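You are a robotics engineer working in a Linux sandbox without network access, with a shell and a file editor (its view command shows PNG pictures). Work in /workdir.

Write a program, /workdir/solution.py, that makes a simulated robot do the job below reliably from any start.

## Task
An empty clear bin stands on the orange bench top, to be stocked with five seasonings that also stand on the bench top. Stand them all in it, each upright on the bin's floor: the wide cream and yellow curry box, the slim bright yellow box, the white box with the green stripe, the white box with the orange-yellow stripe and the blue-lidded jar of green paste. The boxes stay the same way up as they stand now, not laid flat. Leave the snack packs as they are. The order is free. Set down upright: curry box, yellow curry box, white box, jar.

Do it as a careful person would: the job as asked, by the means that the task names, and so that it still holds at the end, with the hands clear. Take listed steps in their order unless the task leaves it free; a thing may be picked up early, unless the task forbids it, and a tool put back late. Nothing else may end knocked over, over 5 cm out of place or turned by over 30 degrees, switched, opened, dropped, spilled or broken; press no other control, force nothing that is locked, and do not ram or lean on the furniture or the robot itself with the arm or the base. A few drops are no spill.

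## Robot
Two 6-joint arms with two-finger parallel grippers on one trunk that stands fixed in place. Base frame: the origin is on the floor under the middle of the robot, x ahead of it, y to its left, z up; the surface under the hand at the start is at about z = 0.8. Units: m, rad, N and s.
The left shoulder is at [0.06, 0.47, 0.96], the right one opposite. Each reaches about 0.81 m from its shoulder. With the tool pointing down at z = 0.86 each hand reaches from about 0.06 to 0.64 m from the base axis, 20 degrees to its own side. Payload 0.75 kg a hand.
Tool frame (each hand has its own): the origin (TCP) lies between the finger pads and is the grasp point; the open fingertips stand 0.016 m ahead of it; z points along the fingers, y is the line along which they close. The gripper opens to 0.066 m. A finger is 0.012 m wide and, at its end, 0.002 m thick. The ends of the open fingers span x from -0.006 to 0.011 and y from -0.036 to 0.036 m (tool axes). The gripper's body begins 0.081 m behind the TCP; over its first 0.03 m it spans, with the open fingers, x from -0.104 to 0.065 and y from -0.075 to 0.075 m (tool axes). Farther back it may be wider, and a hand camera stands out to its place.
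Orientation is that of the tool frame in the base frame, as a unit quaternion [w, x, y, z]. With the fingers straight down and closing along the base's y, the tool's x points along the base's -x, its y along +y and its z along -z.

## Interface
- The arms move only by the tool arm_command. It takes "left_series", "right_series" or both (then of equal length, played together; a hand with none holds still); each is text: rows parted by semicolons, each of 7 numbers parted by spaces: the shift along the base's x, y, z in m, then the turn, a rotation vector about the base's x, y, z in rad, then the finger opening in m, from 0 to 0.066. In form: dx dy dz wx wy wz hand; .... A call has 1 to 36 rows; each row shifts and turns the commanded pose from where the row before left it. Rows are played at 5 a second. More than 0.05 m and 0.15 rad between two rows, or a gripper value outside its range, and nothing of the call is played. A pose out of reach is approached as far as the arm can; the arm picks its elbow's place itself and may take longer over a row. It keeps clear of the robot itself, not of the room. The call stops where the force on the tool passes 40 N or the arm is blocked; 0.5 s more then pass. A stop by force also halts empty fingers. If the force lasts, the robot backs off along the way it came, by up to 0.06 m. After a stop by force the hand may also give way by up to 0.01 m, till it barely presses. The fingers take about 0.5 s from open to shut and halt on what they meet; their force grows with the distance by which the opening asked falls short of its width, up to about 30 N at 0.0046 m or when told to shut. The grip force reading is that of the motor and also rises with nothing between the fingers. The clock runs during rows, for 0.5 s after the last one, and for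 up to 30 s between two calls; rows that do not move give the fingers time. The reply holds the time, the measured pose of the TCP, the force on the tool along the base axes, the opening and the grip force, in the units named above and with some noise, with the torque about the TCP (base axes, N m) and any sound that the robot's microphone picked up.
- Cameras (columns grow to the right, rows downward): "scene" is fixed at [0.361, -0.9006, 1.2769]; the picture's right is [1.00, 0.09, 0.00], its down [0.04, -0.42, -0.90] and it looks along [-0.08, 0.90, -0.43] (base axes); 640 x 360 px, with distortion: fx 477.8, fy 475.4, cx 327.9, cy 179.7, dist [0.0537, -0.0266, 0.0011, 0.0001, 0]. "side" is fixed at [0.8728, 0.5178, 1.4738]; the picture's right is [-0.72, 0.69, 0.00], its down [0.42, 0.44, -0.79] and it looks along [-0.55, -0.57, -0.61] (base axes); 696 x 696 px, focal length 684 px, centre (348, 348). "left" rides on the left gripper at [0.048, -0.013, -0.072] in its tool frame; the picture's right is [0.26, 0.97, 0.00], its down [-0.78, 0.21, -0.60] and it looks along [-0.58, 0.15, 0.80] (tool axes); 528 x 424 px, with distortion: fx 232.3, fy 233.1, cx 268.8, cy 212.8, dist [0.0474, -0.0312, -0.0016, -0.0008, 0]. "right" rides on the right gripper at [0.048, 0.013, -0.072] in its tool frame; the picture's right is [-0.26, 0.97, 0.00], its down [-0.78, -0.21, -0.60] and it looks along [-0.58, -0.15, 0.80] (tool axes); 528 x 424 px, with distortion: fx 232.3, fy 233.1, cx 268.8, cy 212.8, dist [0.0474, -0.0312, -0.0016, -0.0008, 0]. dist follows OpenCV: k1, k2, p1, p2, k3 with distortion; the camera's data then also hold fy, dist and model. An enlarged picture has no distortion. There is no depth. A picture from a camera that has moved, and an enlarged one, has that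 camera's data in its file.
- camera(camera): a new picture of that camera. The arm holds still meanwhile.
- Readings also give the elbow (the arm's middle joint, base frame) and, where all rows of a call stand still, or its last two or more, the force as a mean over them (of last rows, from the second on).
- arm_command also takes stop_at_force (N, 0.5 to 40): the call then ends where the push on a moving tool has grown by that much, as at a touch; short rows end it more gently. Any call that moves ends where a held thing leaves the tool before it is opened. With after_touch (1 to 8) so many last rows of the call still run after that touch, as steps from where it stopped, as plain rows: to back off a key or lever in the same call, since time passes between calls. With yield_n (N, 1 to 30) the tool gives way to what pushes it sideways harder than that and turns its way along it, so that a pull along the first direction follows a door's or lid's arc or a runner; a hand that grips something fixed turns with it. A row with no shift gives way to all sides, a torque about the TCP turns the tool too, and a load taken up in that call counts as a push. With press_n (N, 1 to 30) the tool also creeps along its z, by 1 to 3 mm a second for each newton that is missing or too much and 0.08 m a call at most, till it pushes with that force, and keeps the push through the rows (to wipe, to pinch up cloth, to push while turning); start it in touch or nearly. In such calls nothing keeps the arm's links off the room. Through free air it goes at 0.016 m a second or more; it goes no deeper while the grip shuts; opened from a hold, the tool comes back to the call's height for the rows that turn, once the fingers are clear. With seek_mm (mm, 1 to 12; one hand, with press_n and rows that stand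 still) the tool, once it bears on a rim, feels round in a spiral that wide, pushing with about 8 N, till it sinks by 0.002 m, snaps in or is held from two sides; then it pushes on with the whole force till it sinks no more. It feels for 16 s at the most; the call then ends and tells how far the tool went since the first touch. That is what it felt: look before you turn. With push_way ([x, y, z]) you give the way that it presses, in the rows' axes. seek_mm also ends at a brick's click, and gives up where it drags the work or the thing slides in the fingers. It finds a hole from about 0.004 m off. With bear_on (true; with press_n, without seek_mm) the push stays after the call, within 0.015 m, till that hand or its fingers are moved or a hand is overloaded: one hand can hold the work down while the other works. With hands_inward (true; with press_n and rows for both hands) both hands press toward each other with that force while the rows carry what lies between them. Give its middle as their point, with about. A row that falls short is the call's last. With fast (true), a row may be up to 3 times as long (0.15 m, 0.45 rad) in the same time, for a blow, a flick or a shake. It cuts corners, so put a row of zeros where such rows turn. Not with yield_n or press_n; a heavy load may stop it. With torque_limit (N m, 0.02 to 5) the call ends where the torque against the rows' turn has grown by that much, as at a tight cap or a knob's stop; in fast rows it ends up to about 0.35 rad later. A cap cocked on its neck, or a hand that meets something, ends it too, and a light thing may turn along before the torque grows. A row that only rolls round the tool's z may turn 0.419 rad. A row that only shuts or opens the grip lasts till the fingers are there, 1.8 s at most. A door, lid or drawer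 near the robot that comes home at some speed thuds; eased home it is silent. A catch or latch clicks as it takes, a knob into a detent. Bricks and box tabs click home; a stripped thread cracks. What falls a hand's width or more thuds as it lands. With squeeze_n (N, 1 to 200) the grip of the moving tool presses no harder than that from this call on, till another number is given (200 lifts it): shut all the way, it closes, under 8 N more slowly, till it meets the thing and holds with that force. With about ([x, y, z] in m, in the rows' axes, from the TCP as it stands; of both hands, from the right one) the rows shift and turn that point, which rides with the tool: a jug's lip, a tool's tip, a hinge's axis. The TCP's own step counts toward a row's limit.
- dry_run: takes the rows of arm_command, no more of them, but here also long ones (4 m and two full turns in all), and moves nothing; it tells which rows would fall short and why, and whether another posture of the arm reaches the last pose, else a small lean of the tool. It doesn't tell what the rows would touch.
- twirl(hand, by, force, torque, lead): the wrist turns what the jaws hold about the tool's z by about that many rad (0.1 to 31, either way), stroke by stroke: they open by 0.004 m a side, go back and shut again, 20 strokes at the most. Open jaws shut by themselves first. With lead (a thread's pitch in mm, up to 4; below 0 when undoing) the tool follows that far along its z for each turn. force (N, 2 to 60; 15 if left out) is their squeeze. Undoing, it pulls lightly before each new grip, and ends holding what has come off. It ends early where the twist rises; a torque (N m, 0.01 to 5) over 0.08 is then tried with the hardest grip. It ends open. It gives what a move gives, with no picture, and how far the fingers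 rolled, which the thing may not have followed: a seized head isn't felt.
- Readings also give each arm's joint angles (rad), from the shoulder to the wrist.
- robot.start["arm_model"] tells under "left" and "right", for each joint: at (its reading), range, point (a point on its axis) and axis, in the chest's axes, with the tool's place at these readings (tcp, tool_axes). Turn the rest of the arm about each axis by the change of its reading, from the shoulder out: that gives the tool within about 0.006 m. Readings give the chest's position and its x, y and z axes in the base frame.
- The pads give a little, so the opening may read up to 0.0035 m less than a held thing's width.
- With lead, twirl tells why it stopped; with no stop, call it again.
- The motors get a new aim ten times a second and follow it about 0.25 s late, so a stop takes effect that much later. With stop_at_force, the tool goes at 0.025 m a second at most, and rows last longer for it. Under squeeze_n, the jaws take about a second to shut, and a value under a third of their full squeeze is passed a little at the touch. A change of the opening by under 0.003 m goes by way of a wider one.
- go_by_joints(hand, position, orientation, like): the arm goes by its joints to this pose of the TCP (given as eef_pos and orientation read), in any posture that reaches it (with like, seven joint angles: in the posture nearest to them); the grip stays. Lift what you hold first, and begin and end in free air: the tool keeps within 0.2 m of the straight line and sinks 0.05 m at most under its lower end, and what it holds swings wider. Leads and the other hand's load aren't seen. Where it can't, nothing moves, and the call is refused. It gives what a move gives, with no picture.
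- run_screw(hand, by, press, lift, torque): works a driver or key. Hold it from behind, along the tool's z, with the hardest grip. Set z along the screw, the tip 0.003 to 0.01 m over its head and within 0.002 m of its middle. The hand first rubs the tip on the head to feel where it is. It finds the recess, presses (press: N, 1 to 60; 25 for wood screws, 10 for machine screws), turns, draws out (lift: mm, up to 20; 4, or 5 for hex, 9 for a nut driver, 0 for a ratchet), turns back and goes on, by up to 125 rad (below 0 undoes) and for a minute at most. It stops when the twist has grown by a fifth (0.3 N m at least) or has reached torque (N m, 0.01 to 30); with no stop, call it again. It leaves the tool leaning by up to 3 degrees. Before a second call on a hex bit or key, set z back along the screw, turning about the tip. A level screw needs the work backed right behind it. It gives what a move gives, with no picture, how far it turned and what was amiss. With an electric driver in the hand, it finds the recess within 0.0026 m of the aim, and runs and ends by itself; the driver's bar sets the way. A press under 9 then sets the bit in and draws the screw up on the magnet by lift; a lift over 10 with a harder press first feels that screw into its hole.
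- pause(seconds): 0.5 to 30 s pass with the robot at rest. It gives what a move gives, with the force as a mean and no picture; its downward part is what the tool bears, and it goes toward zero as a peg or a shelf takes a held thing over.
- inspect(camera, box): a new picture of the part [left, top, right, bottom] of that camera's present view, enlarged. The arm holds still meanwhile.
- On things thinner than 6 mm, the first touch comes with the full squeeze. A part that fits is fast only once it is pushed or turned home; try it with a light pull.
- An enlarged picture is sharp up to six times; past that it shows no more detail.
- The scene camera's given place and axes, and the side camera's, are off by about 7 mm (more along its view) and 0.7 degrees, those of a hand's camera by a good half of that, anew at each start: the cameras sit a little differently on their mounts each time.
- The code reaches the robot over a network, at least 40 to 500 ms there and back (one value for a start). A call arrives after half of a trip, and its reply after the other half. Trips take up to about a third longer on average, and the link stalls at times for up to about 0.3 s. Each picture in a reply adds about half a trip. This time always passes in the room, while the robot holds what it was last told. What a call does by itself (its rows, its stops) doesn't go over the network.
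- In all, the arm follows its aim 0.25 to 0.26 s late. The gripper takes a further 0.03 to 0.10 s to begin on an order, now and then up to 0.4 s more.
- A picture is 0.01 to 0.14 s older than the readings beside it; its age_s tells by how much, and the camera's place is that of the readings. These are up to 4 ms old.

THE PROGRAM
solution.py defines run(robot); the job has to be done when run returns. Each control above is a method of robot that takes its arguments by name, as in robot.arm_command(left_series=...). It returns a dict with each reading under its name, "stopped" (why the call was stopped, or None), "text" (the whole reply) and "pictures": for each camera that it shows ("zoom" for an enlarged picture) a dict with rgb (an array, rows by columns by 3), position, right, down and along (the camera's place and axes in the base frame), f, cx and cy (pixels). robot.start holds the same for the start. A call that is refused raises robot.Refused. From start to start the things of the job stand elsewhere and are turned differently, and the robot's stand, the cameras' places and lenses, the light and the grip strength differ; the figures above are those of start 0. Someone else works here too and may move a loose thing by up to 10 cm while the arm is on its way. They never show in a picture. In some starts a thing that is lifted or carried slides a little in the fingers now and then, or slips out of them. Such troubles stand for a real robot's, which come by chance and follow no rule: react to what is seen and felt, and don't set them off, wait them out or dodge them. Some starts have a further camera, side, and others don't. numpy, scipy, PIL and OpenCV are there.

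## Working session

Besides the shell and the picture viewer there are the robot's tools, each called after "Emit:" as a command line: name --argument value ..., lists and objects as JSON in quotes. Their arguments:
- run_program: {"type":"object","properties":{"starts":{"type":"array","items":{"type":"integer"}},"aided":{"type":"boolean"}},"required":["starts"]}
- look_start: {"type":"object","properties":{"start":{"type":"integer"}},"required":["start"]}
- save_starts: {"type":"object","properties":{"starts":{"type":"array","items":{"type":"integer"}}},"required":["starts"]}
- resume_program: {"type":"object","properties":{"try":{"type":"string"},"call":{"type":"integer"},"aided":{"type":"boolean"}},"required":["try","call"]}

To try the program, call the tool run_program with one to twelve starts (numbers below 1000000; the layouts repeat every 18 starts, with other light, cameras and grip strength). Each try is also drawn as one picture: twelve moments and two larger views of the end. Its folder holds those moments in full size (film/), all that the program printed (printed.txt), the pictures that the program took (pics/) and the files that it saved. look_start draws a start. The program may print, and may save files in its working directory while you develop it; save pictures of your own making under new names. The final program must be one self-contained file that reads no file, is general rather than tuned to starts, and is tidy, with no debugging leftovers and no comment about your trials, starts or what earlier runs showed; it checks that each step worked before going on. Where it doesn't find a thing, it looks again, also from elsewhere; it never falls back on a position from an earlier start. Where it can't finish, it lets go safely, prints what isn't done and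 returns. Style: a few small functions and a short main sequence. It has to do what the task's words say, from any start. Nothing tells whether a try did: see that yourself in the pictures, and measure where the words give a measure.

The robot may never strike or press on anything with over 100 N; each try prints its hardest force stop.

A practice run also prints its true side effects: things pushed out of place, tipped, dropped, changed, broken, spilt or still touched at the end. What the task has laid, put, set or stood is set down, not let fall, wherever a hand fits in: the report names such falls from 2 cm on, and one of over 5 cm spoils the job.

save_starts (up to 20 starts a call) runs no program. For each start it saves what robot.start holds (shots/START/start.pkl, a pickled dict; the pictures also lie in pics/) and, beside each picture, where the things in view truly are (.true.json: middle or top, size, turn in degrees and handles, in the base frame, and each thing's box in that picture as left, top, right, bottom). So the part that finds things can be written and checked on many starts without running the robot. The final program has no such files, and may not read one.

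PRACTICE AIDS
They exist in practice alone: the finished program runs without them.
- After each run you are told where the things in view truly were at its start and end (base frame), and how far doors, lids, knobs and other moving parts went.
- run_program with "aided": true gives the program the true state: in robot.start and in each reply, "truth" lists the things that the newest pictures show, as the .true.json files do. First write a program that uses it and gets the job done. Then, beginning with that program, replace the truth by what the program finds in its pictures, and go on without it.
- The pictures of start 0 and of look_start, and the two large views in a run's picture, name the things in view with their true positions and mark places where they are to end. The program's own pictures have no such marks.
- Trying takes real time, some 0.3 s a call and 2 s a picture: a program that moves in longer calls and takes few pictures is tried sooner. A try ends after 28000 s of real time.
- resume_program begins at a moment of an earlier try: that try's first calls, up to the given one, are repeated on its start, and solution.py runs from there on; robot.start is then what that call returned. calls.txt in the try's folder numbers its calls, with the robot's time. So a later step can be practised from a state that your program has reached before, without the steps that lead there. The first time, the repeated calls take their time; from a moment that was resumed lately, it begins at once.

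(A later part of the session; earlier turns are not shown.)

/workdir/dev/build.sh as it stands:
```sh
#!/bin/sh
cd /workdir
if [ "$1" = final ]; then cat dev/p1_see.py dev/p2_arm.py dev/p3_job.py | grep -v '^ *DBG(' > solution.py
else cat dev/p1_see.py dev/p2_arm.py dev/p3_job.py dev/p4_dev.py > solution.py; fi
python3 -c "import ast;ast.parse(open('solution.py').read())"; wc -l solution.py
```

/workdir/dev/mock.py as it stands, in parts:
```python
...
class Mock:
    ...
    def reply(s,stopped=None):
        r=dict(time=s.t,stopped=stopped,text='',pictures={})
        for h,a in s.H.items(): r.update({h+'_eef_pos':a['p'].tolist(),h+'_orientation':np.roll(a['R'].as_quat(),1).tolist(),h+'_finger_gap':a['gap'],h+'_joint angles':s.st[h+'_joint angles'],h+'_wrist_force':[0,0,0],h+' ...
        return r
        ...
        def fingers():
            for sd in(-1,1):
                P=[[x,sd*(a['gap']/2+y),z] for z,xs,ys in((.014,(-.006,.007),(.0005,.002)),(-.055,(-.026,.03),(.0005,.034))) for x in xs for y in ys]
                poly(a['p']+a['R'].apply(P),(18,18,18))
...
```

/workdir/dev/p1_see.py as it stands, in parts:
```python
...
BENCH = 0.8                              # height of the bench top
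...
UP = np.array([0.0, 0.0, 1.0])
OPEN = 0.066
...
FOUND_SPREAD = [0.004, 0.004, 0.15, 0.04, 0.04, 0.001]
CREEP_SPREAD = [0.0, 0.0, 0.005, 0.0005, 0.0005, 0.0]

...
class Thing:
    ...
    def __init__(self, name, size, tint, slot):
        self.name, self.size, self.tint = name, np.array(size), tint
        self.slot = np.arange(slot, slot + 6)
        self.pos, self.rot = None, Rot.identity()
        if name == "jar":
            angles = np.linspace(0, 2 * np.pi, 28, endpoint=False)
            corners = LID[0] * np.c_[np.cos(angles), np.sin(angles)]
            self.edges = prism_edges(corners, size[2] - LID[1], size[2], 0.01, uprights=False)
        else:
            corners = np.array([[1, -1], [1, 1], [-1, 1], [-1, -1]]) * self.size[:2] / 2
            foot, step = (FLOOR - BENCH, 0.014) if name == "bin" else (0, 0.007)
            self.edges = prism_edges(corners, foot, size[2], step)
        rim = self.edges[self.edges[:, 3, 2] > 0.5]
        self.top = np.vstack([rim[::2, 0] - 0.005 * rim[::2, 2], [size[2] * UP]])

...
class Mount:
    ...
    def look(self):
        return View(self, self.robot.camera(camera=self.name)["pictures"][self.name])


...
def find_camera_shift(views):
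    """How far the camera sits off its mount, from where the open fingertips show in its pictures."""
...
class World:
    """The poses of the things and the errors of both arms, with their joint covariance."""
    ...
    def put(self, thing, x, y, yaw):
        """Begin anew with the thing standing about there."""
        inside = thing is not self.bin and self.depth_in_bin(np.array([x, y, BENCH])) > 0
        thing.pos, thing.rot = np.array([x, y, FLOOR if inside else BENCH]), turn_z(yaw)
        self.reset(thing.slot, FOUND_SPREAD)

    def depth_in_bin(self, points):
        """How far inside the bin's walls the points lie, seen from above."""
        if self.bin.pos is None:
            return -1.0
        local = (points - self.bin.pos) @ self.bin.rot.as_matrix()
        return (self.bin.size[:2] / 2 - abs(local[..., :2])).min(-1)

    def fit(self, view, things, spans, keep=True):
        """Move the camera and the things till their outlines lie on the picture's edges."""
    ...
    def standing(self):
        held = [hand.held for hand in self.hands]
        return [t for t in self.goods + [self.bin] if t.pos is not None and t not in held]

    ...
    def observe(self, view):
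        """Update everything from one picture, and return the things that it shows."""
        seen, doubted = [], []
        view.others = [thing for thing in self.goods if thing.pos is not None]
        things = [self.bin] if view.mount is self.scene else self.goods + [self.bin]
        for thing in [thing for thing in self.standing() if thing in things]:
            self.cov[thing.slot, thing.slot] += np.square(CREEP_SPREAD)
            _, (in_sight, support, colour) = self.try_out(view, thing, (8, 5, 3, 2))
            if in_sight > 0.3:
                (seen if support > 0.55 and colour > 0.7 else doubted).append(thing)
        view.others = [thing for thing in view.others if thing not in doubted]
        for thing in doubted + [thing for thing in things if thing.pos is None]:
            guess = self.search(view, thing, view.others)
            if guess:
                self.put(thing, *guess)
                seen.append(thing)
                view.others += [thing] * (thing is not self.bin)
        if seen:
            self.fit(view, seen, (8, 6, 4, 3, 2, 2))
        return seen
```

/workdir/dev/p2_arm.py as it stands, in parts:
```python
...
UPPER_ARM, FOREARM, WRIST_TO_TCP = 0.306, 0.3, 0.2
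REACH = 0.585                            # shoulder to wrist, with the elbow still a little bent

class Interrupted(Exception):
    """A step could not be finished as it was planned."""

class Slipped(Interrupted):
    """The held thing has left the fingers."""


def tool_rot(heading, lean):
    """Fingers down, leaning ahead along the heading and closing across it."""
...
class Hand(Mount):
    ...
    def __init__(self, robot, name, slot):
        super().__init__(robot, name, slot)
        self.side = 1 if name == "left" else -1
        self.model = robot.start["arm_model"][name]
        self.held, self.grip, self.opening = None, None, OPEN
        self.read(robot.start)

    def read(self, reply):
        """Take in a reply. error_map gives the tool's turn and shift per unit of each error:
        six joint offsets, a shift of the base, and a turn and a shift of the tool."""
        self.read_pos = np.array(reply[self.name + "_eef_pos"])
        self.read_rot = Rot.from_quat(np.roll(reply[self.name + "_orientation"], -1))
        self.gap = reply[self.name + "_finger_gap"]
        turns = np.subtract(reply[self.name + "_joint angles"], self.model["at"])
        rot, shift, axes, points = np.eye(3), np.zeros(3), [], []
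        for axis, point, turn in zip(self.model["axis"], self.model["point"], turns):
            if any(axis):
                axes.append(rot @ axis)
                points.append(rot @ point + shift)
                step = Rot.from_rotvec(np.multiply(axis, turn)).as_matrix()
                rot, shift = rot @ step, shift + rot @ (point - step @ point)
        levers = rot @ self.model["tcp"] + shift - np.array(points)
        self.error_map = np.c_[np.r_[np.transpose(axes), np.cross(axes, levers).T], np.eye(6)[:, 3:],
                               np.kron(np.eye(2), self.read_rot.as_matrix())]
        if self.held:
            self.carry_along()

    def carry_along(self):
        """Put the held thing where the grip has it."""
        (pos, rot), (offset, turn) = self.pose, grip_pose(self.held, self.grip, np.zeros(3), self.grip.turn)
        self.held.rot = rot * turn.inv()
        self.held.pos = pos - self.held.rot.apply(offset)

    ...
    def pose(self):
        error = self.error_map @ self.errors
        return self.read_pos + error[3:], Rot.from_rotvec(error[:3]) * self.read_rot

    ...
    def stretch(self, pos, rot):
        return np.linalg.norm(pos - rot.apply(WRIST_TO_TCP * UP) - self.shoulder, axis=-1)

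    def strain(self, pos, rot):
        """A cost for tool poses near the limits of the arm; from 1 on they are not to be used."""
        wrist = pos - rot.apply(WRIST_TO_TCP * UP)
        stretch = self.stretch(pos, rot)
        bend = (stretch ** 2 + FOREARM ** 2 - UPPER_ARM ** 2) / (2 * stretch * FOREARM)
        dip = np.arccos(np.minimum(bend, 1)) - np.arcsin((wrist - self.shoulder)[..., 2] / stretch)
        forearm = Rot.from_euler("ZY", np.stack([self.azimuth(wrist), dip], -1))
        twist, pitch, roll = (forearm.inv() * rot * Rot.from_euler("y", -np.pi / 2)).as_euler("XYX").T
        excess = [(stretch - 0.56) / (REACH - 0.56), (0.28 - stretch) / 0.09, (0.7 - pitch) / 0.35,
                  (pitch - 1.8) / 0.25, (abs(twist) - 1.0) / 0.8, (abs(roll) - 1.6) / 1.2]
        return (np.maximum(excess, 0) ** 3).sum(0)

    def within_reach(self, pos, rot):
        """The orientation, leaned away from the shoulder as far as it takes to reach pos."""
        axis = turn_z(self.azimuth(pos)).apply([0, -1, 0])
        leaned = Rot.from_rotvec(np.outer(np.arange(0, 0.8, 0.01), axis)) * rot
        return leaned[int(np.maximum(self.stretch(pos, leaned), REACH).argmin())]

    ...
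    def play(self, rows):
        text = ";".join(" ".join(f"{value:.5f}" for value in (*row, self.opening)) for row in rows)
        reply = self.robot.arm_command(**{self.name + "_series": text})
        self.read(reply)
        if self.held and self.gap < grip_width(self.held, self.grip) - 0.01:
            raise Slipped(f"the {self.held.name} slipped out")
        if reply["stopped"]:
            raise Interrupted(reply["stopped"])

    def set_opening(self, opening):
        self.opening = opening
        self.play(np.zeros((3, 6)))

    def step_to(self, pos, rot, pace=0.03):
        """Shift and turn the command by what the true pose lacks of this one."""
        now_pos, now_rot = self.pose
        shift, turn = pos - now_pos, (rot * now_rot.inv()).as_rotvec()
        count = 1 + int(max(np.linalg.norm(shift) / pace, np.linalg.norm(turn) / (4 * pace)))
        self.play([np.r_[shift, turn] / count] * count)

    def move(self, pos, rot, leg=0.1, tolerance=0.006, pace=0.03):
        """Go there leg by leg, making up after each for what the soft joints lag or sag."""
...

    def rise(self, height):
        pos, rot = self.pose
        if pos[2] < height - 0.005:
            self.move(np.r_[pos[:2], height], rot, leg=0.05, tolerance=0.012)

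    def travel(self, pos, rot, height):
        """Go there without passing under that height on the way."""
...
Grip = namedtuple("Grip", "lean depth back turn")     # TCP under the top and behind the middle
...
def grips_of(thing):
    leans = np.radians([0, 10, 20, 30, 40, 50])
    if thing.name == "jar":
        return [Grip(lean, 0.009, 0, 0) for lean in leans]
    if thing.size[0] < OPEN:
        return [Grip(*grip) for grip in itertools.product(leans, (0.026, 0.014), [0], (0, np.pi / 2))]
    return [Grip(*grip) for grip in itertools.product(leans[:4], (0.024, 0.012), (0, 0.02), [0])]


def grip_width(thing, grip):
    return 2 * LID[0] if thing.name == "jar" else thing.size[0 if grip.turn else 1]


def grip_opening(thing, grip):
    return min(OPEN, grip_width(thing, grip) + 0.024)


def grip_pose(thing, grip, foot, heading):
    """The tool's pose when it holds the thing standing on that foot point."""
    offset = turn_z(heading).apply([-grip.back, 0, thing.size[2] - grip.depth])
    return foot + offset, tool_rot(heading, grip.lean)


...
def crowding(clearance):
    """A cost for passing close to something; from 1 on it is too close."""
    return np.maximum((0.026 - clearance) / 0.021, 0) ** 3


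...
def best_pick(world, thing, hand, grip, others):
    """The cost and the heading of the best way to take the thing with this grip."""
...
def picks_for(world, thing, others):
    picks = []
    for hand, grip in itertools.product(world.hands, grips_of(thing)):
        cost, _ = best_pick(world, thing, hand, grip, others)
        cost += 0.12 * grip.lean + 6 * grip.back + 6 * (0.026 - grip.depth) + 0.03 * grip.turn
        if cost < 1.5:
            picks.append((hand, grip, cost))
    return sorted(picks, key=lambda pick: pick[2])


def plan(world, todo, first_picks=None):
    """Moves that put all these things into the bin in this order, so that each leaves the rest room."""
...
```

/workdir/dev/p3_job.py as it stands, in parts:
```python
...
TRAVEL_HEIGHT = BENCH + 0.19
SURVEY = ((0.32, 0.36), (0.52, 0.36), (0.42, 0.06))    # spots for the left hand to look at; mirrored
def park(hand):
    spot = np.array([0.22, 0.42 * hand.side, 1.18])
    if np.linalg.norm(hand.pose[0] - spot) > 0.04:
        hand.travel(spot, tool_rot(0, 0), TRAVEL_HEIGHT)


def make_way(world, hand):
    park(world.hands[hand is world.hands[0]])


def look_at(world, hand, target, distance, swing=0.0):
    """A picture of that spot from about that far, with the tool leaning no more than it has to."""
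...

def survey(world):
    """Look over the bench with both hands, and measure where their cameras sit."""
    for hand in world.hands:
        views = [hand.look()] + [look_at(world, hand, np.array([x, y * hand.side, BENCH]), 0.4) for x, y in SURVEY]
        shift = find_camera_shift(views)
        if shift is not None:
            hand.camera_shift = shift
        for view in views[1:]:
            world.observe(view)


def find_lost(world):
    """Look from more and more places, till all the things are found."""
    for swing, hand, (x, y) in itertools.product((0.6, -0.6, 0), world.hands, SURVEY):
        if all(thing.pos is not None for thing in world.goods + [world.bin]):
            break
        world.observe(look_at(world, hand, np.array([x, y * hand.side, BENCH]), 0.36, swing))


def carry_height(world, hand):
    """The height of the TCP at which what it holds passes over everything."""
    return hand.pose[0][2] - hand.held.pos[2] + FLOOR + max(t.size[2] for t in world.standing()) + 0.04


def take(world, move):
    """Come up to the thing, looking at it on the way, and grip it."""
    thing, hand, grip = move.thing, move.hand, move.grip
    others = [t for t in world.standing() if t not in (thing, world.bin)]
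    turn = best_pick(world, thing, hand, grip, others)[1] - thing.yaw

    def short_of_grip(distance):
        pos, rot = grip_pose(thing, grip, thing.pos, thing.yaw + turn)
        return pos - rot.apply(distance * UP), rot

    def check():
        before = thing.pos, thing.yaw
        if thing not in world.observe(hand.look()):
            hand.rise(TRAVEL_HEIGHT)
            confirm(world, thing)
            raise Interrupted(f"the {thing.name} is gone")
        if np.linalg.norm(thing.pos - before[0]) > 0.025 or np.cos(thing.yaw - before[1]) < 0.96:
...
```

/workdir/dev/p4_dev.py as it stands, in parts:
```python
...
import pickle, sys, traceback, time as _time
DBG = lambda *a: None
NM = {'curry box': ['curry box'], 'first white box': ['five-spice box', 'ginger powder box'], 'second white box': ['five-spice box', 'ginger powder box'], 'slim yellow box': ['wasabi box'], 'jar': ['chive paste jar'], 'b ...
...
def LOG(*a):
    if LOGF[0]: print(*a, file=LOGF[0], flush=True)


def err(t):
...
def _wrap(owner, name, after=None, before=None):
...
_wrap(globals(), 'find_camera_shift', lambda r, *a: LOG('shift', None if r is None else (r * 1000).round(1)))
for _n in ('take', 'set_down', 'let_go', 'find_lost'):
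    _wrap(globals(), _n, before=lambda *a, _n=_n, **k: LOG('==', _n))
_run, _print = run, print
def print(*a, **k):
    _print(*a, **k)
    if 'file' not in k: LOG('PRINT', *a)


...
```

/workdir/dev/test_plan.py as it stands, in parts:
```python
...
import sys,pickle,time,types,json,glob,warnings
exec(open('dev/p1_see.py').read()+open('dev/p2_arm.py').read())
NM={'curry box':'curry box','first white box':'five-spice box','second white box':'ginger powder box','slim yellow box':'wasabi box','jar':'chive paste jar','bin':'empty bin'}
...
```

View /workdir/dev/m0.png

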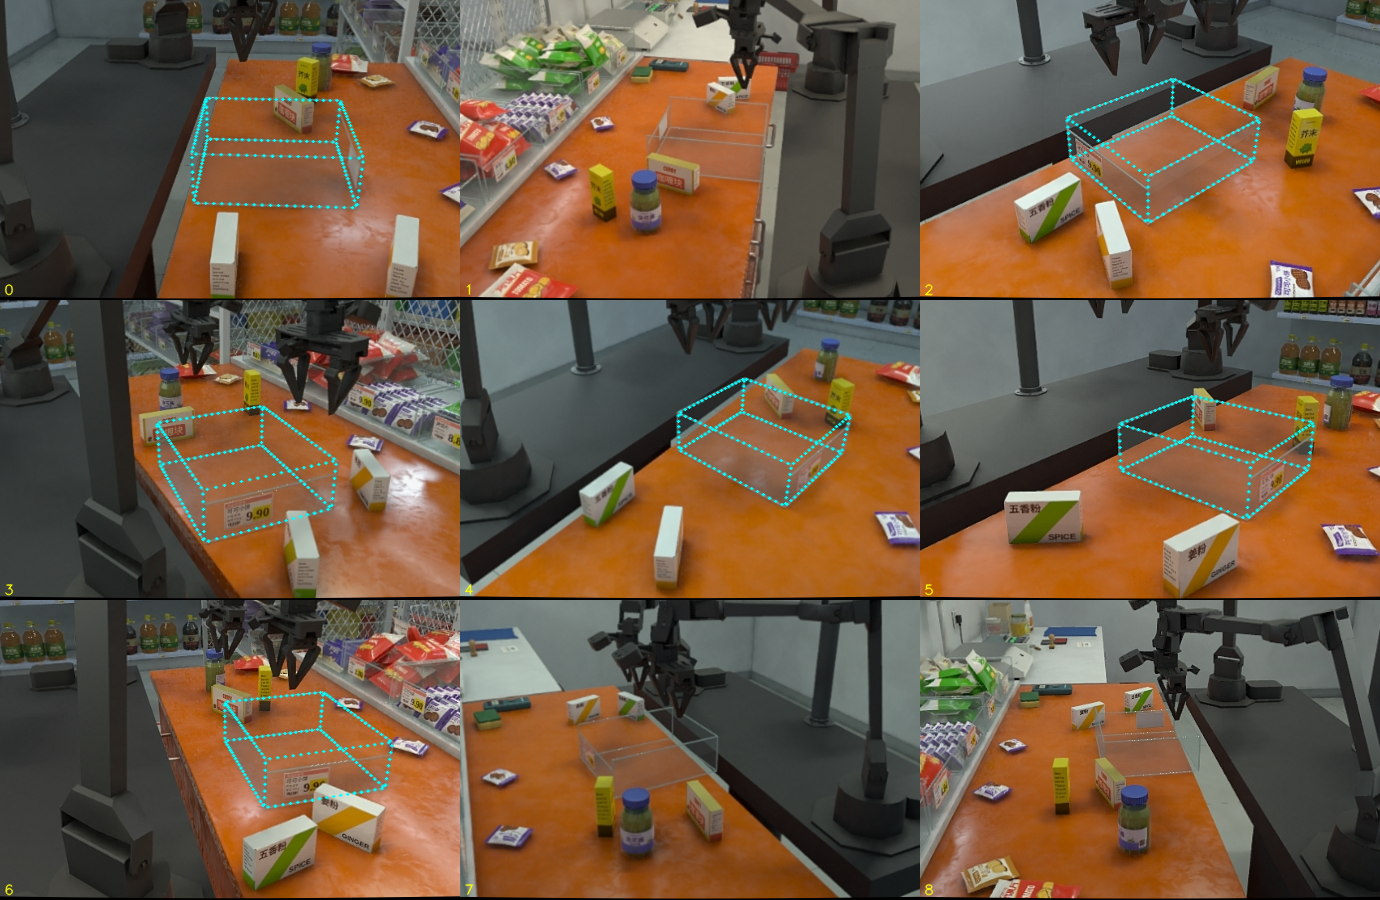

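```bash
cd /workdir; python3 - <<'EOF'
s=open('dev/p2_arm.py').read()
s=s.replace("REACH = 0.585 ","REACH = 0.575 ").replace("(stretch - 0.56) / (REACH - 0.56)","(stretch - 0.55) / (REACH - 0.55)")
s=s.replace('''

class Slipped(Interrupted):
    """The held thing has left the fingers."""
''','')
s=s.replace("self.held, self.grip, self.opening = None, None, OPEN","self.held, self.grip, self.opening, self.reach = None, None, OPEN, REACH")
s=s.replace("np.maximum(self.stretch(pos, leaned), REACH)","np.maximum(self.stretch(pos, leaned), self.reach)")
s=s.replace('''        self.gap = reply[self.name + "_finger_gap"]
''','''        self.gap, self.push = reply[self.name + "_finger_gap"], reply[self.name + "_wrist_force"][2]
''')
a=s.index("        if self.held and self.gap <");b=s.index("    def set_opening")
s=s[:a]+'''        if self.held and self.gap < grip_width(self.held, self.grip) - 0.012:
            thing, self.held = self.held, None
            thing.pos = None
            raise Interrupted(f"the {thing.name} slipped out")
        if reply["stopped"]:
            self.reach = max(self.reach - 0.005, 0.55)      # a stretched arm's friction reads as force
            if np.sum(rows, axis=0)[2] < -0.008:
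                raise Interrupted("the hand was stopped on its way down")

'''+s[b:]
a=s.index("    def rise(")
s=s[:a]+'''    def lower(self, pos, rot):
        """Go straight down to pos, or till the held thing bears; then take that push back."""
        lag, free_push = 0, 0
        for _ in range(30):
            height = self.pose[0][2] - pos[2]
            if height < 0.0005 or lag > 0.018 or (lag > 0.006 and self.push > free_push + 7):
                break
            aim = pos + (height - np.clip(0.45 * height, 0.005, 0.04)) * UP
            self.step_to(aim, self.within_reach(aim, rot), pace=0.02)
            lag = max(lag + self.pose[0][2] - aim[2], 0) * (height < 0.035)
            free_push = self.push if lag < 0.002 else free_push
        if lag > 0.002:
            self.play([np.r_[lag * UP, 0, 0, 0]])
        if self.pose[0][2] - pos[2] > 0.024:
            raise Interrupted(f"the {self.held.name} did not get down to the floor")

'''+s[a:]
s=s.replace("Grip(lean, 0.009, 0, 0)","Grip(lean, 0.0075, 0, 0)")
s=s.replace("cost += 0.12 * grip.lean + 6 * grip.back + 6 * (0.026 - grip.depth) + 0.03 * grip.turn","cost += 0.3 * grip.lean ** 2 + 8 * grip.back + 10 * (0.026 - grip.depth) + 0.03 * grip.turn")
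s=s.replace("    return np.maximum((0.026 - clearance)","    return np.maximum((0.026 - clearance)")
open('dev/p2_arm.py','w').write(s)

s=open('dev/p1_see.py').read()
s=s.replace("CREEP_SPREAD = [0.0, 0.0, 0.005, 0.0005, 0.0005, 0.0]","CREEP_SPREAD = [0.0, 0.0, 0.02, 0.0007, 0.0007, 0.0]")
s=s.replace("        self.pos, self.rot = None, Rot.identity()\n","        self.pos, self.rot, self.seen = None, Rot.identity(), False\n")
s=s.replace('''        if seen:
            self.fit(view, seen, (8, 6, 4, 3, 2, 2))
''','''        if seen:
            self.fit(view, seen, (8, 6, 4, 3, 2, 2))
        for thing in seen:
            thing.seen = True
''')
s=s.replace('''            if in_sight > 0.3:
''','''            DBG(thing.name,'track',view.mount.name,1,round(in_sight,2),round(support,2),round(colour,2))
            if in_sight > 0.3:
''')
open('dev/p1_see.py','w').write(s)

s=open('dev/p3_job.py').read()
a=s.index("def survey")
s=s[:a]+'''def survey(world):
    """Look over the bench with both hands, and measure where their cameras sit."""
    for hand in world.hands:
        views = [hand.look()] + [look_at(world, hand, np.array([x, y * hand.side, BENCH]), 0.4) for x, y in SURVEY]
        shift = find_camera_shift(views)
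        if shift is not None:
            hand.camera_shift = shift
        for view in views[1:]:
            world.observe(view)
    world.observe(world.scene.look())


def find_lost(world):
    """Look from more and more places, till all the things are found."""
    for swing, hand, (x, y) in itertools.product((0.6, -0.6, 0), world.hands, SURVEY):
        if all(thing.pos is not None for thing in world.goods + [world.bin]):
            break
        world.observe(look_at(world, hand, np.array([x, y * hand.side, BENCH]), 0.36, swing))


def confirm(world, thing):
    """Look at the thing from above till a picture shows it standing; else it counts as lost."""
    free = [hand for hand in world.hands if not hand.held]
    hand = min(free, key=lambda hand: np.linalg.norm(thing.pos - hand.shoulder))
    for swing in (0, 0.8, -0.8):
        if thing in world.observe(look_at(world, hand, thing.pos, 0.25 + thing.size[1] / 2, swing)):
            return
    thing.pos = None


def take(world, move):
    """Come up to the thing, looking at it on the way, and grip it."""
    thing, hand, grip = move.thing, move.hand, move.grip
    others = [t for t in world.standing() if t not in (thing, world.bin)]
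    turn = best_pick(world, thing, hand, grip, others)[1] - thing.yaw

    def short_of_grip(distance):
        pos, rot = grip_pose(thing, grip, thing.pos, thing.yaw + turn)
        return pos - rot.apply(distance * UP), rot

    def check():
        before = thing.pos, thing.yaw
        if thing not in world.observe(hand.look()):
            withdraw(hand)
            confirm(world, thing)
            raise Interrupted(f"the {thing.name} is not where it was")
        if np.linalg.norm(thing.pos - before[0]) > 0.025 or np.cos(thing.yaw - before[1]) < 0.96:
            raise Interrupted(f"the {thing.name} has moved")

    make_way(world, hand)
    hand.opening = grip_opening(thing, grip)
    hand.travel(*short_of_grip(grip.depth + 0.11), TRAVEL_HEIGHT)
    check()
    hand.move(*short_of_grip((grip.depth + 0.03) / np.cos(grip.lean)), leg=0.04, tolerance=0.003)
    check()
    hand.move(*short_of_grip(0), leg=0.025, tolerance=0.002, pace=0.012)
    hand.set_opening(0)
    if abs(hand.gap - grip_width(thing, grip) + 0.002) > 0.006:
        raise Interrupted(f"the fingers missed the {thing.name}")
    hand.held, hand.grip = thing, grip
    hand.carry_along()


def carry(world, hand, move):
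    """Bring the held thing to above its spot, high enough to pass over everything."""
    pos, rot = grip_pose(move.thing, move.grip, move.spot, move.heading)
    height = pos[2] + max(thing.size[2] for thing in world.standing()) + 0.04
    hand.travel(np.r_[pos[:2], height], rot, height)
    return pos, rot


def set_down(world, move):
    """Stand the held thing on the bin's floor and let go of it."""
    thing, hand, before = move.thing, move.hand, world.bin.pos
    pos, rot = carry(world, hand, move)
    world.observe(world.scene.look())
    if np.linalg.norm(world.bin.pos - before) > 0.012:
        confirm(world, world.bin)
        raise Interrupted("the bin has moved")
    hand.lower(pos, rot)
    hand.held = None
    world.put(thing, *thing.pos[:2], thing.yaw)
    hand.set_opening(grip_opening(thing, move.grip))
    for other in world.goods:
        other.seen = False
    withdraw(hand)
    if thing not in world.observe(hand.look()):
        confirm(world, thing)


def withdraw(hand):
    """Open empty fingers and draw them back along themselves, if they are down among the things."""
    if hand.opening == 0:
        hand.set_opening(OPEN)
    pos, rot = hand.pose
    if pos[2] < TRAVEL_HEIGHT - 0.04:
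        hand.move(pos - rot.apply(0.045 * UP), rot, leg=0.025, pace=0.015)
        hand.move(pos - rot.apply(0.13 * UP), rot)


def to_do(world):
    """The things that are known to be outside the bin, a held one first."""
    held = [hand.held for hand in world.hands if hand.held]
    return held + [t for t in world.standing() if t is not world.bin and world.depth_in_bin(t.pos) < 0]


def stock_next(world):
    """Put one more thing into the bin; False once no more can be done."""
    for hand in world.hands:
        if hand.held:
            set_down(world, plan(world, to_do(world), [(hand, hand.grip, 0)])[0])
            return True
        withdraw(hand)
    if not to_do(world):
        for thing in world.standing():
            if not thing.seen:
                confirm(world, thing)
    find_lost(world)
    moves = to_do(world) and plan(world, to_do(world))
    if not moves:
        return False
    take(world, moves[0])
    return True


def run(robot):
    world = World(robot)
    survey(world)
    for _ in range(30):
        try:
            if not stock_next(world):
                break
        except Interrupted as reason:
            print("Trying again:", reason)
            for hand in world.hands: hand.look()
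    for hand in world.hands:
        park(hand)
    left = [thing.name for thing in world.goods if thing.pos is None or thing in to_do(world)]
    print("Not in the bin: " + ", ".join(left) if left else "All five stand in the bin.")
'''
open('dev/p3_job.py','w').write(s)
s=open('dev/p4_dev.py').read()
s=s.replace("('take', 'set_down', 'let_go', 'find_lost')","('take', 'set_down', 'confirm')")
s=s.replace("DBG = lambda *a: None","DBG = lambda *a: LOG('    ev', *a) if a[2] == 'scene' else None")
s=s.replace("_run, _print =","""_wrap(Hand, 'lower', lambda r, h, pos, rot: LOG('== let_go', err(h.held), 'res', ((h.pose[0] - pos) * 1000).round(1)))
_wrap(Hand, 'carry_along', lambda r, h: LOG('      in hand', err(h.held)))
_run, _print =""")
open('dev/p4_dev.py','w').write(s)
EOF
dev/build.sh; sed -i "s/^exec(open('dev\/p1_see.py').read()+open('dev\/p2_arm.py').read())/&/" dev/test_plan.py; python3 dev/test_plan.py $(seq 0 8) > dev/o0.txt & python3 dev/test_plan.py $(seq 9 17) > dev/o1.txt; wait; cat dev/o0.txt dev/o1.txt | sed 's/ b0//g; s/ d24//g; s/ d7//'
```

```text
986 solution.py
0 12s cu l l20 d12 c0.46 rm14 r546|fi r l0 c0.06 rm19 r536|se r l10 c0.57 rm8 r391|sl l l30 d26 c0.21 rm20 r544|ja l l20 c0.36 rm15 r511
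1 13s cu l l20 b20 c0.51 rm17 r545|fi r l0 c0.15 rm15 r527|se r l0 c0.06 rm19 r489|sl l l40 d26 c0.31 rm27 r528|ja l l0 c0.19 rm23 r525
2 13s cu l l0 c0.04 rm21 r536|fi r l20 c0.21 rm15 r549|se r l0 c0.07 rm19 r501|sl l l20 d26 c0.12 rm18 r504|ja l l30 c0.33 rm19 r540
3 8s cu r l30 b20 c0.74 rm22 r387|fi r l0 c0.06 rm19 r405|se r l0 d12 c0.27 rm15 r359|sl l l40 d14 c0.47 rm17 r552|ja l l30 c0.56 rm12 r527
4 12s cu l l10 c0.06 rm20 r546|fi r l0 c0.28 rm15 r484|se r l0 c0.16 rm15 r531|sl l l0 d26 c0.21 rm15 r524|ja l l30 c0.32 rm19 r538
5 9s cu l l10 d12 b20 c0.45 rm17 r551|fi r l0 b20 c0.31 rm15 r487|se r l10 d12 c0.35 rm14 r533|sl l l30 d14 c0.22 rm21 r538|ja l l40 c0.57 rm13 r539
6 11s cu l l20 d12 b20 c0.99 rm10 r558|fi r l0 c0.05 rm24 r525|se r l10 c0.25 rm18 r558|sl l l40 d14 c0.57 rm12 r544|ja l l30 c1.35 rm5 r545
7 16s cu l l10 c0.06 rm20 r537|fi r l0 c0.21 rm15 r546|se r l0 c0.05 rm19 r506|sl l l30 d26 c0.14 rm21 r530|ja l l0 c0.19 rm23 r496
8 10s cu l l20 d12 c0.33 rm16 r552|fi r l10 c0.16 rm15 r536|se r l0 c0.06 rm19 r461|sl l l30 d14 c0.45 rm13 r521|ja l l50 c1.00 rm10 r554
9 14s cu l l20 c0.17 rm17 r548|fi r l0 c0.03 rm23 r535|se r l10 d12 c0.29 rm15 r544|sl l l10 d14 c0.21 rm19 r530|ja l l0 c0.26 rm17 r504
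10 12s cu l l10 c0.11 rm20 r513|fi r l0 c0.02 rm23 r512|se r l20 c0.24 rm15 r553|sl l l10 d26 c0.12 rm20 r541|ja l l40 c0.47 rm15 r529
11 9s cu l l20 d12 c0.45 rm16 r547|fi r l0 c0.15 rm15 r526|se r l20 c0.22 rm15 r550|sl l l20 d14 c0.48 rm16 r526|ja l l40 c0.47 rm18 r550
12 10s cu l l10 c0.12 rm20 r551|fi r l10 c0.13 rm18 r551|se r l0 b20 c0.42 rm13 r503|sl l l10 d26 c0.09 rm19 r531|ja l l30 c0.28 rm28 r524
13 15s cu l l10 c0.30 rm20 r547|fi r l0 c0.15 rm15 r534|se r l0 c0.05 rm19 r505|sl l l30 d26 c0.10 rm21 r523|ja l l0 c0.19 rm23 r498
14 9s cu l l30 c0.29 rm17 r557|fi r l10 c0.05 rm21 r535|FAIL second white box|sl l l0 d26 c0.03 rm21 r524|ja l l40 c0.41 rm26 r540
15 11s cu l l10 c0.13 rm20 r552|fi r l0 d12 c0.23 rm19 r538|se r l0 b20 c0.31 rm15 r463|sl l l20 d26 c0.08 rm19 r536|ja l l30 c0.28 rm22 r520
16 8s cu l l20 d12 b20 c1.13 rm7 r554|fi r l0 c0.15 rm15 r539|se r l20 d12 c0.43 rm19 r558|sl l l40 d14 c0.50 rm17 r541|ja l l40 c1.14 rm6 r519
17 14s cu l l30 c0.17 rm29 r548|fi r l0 c0.06 rm19 r511|se r l10 d12 c0.31 rm15 r546|sl l l10 d26 c0.02 rm22 r526|ja l l30 c0.48 rm13 r521
```

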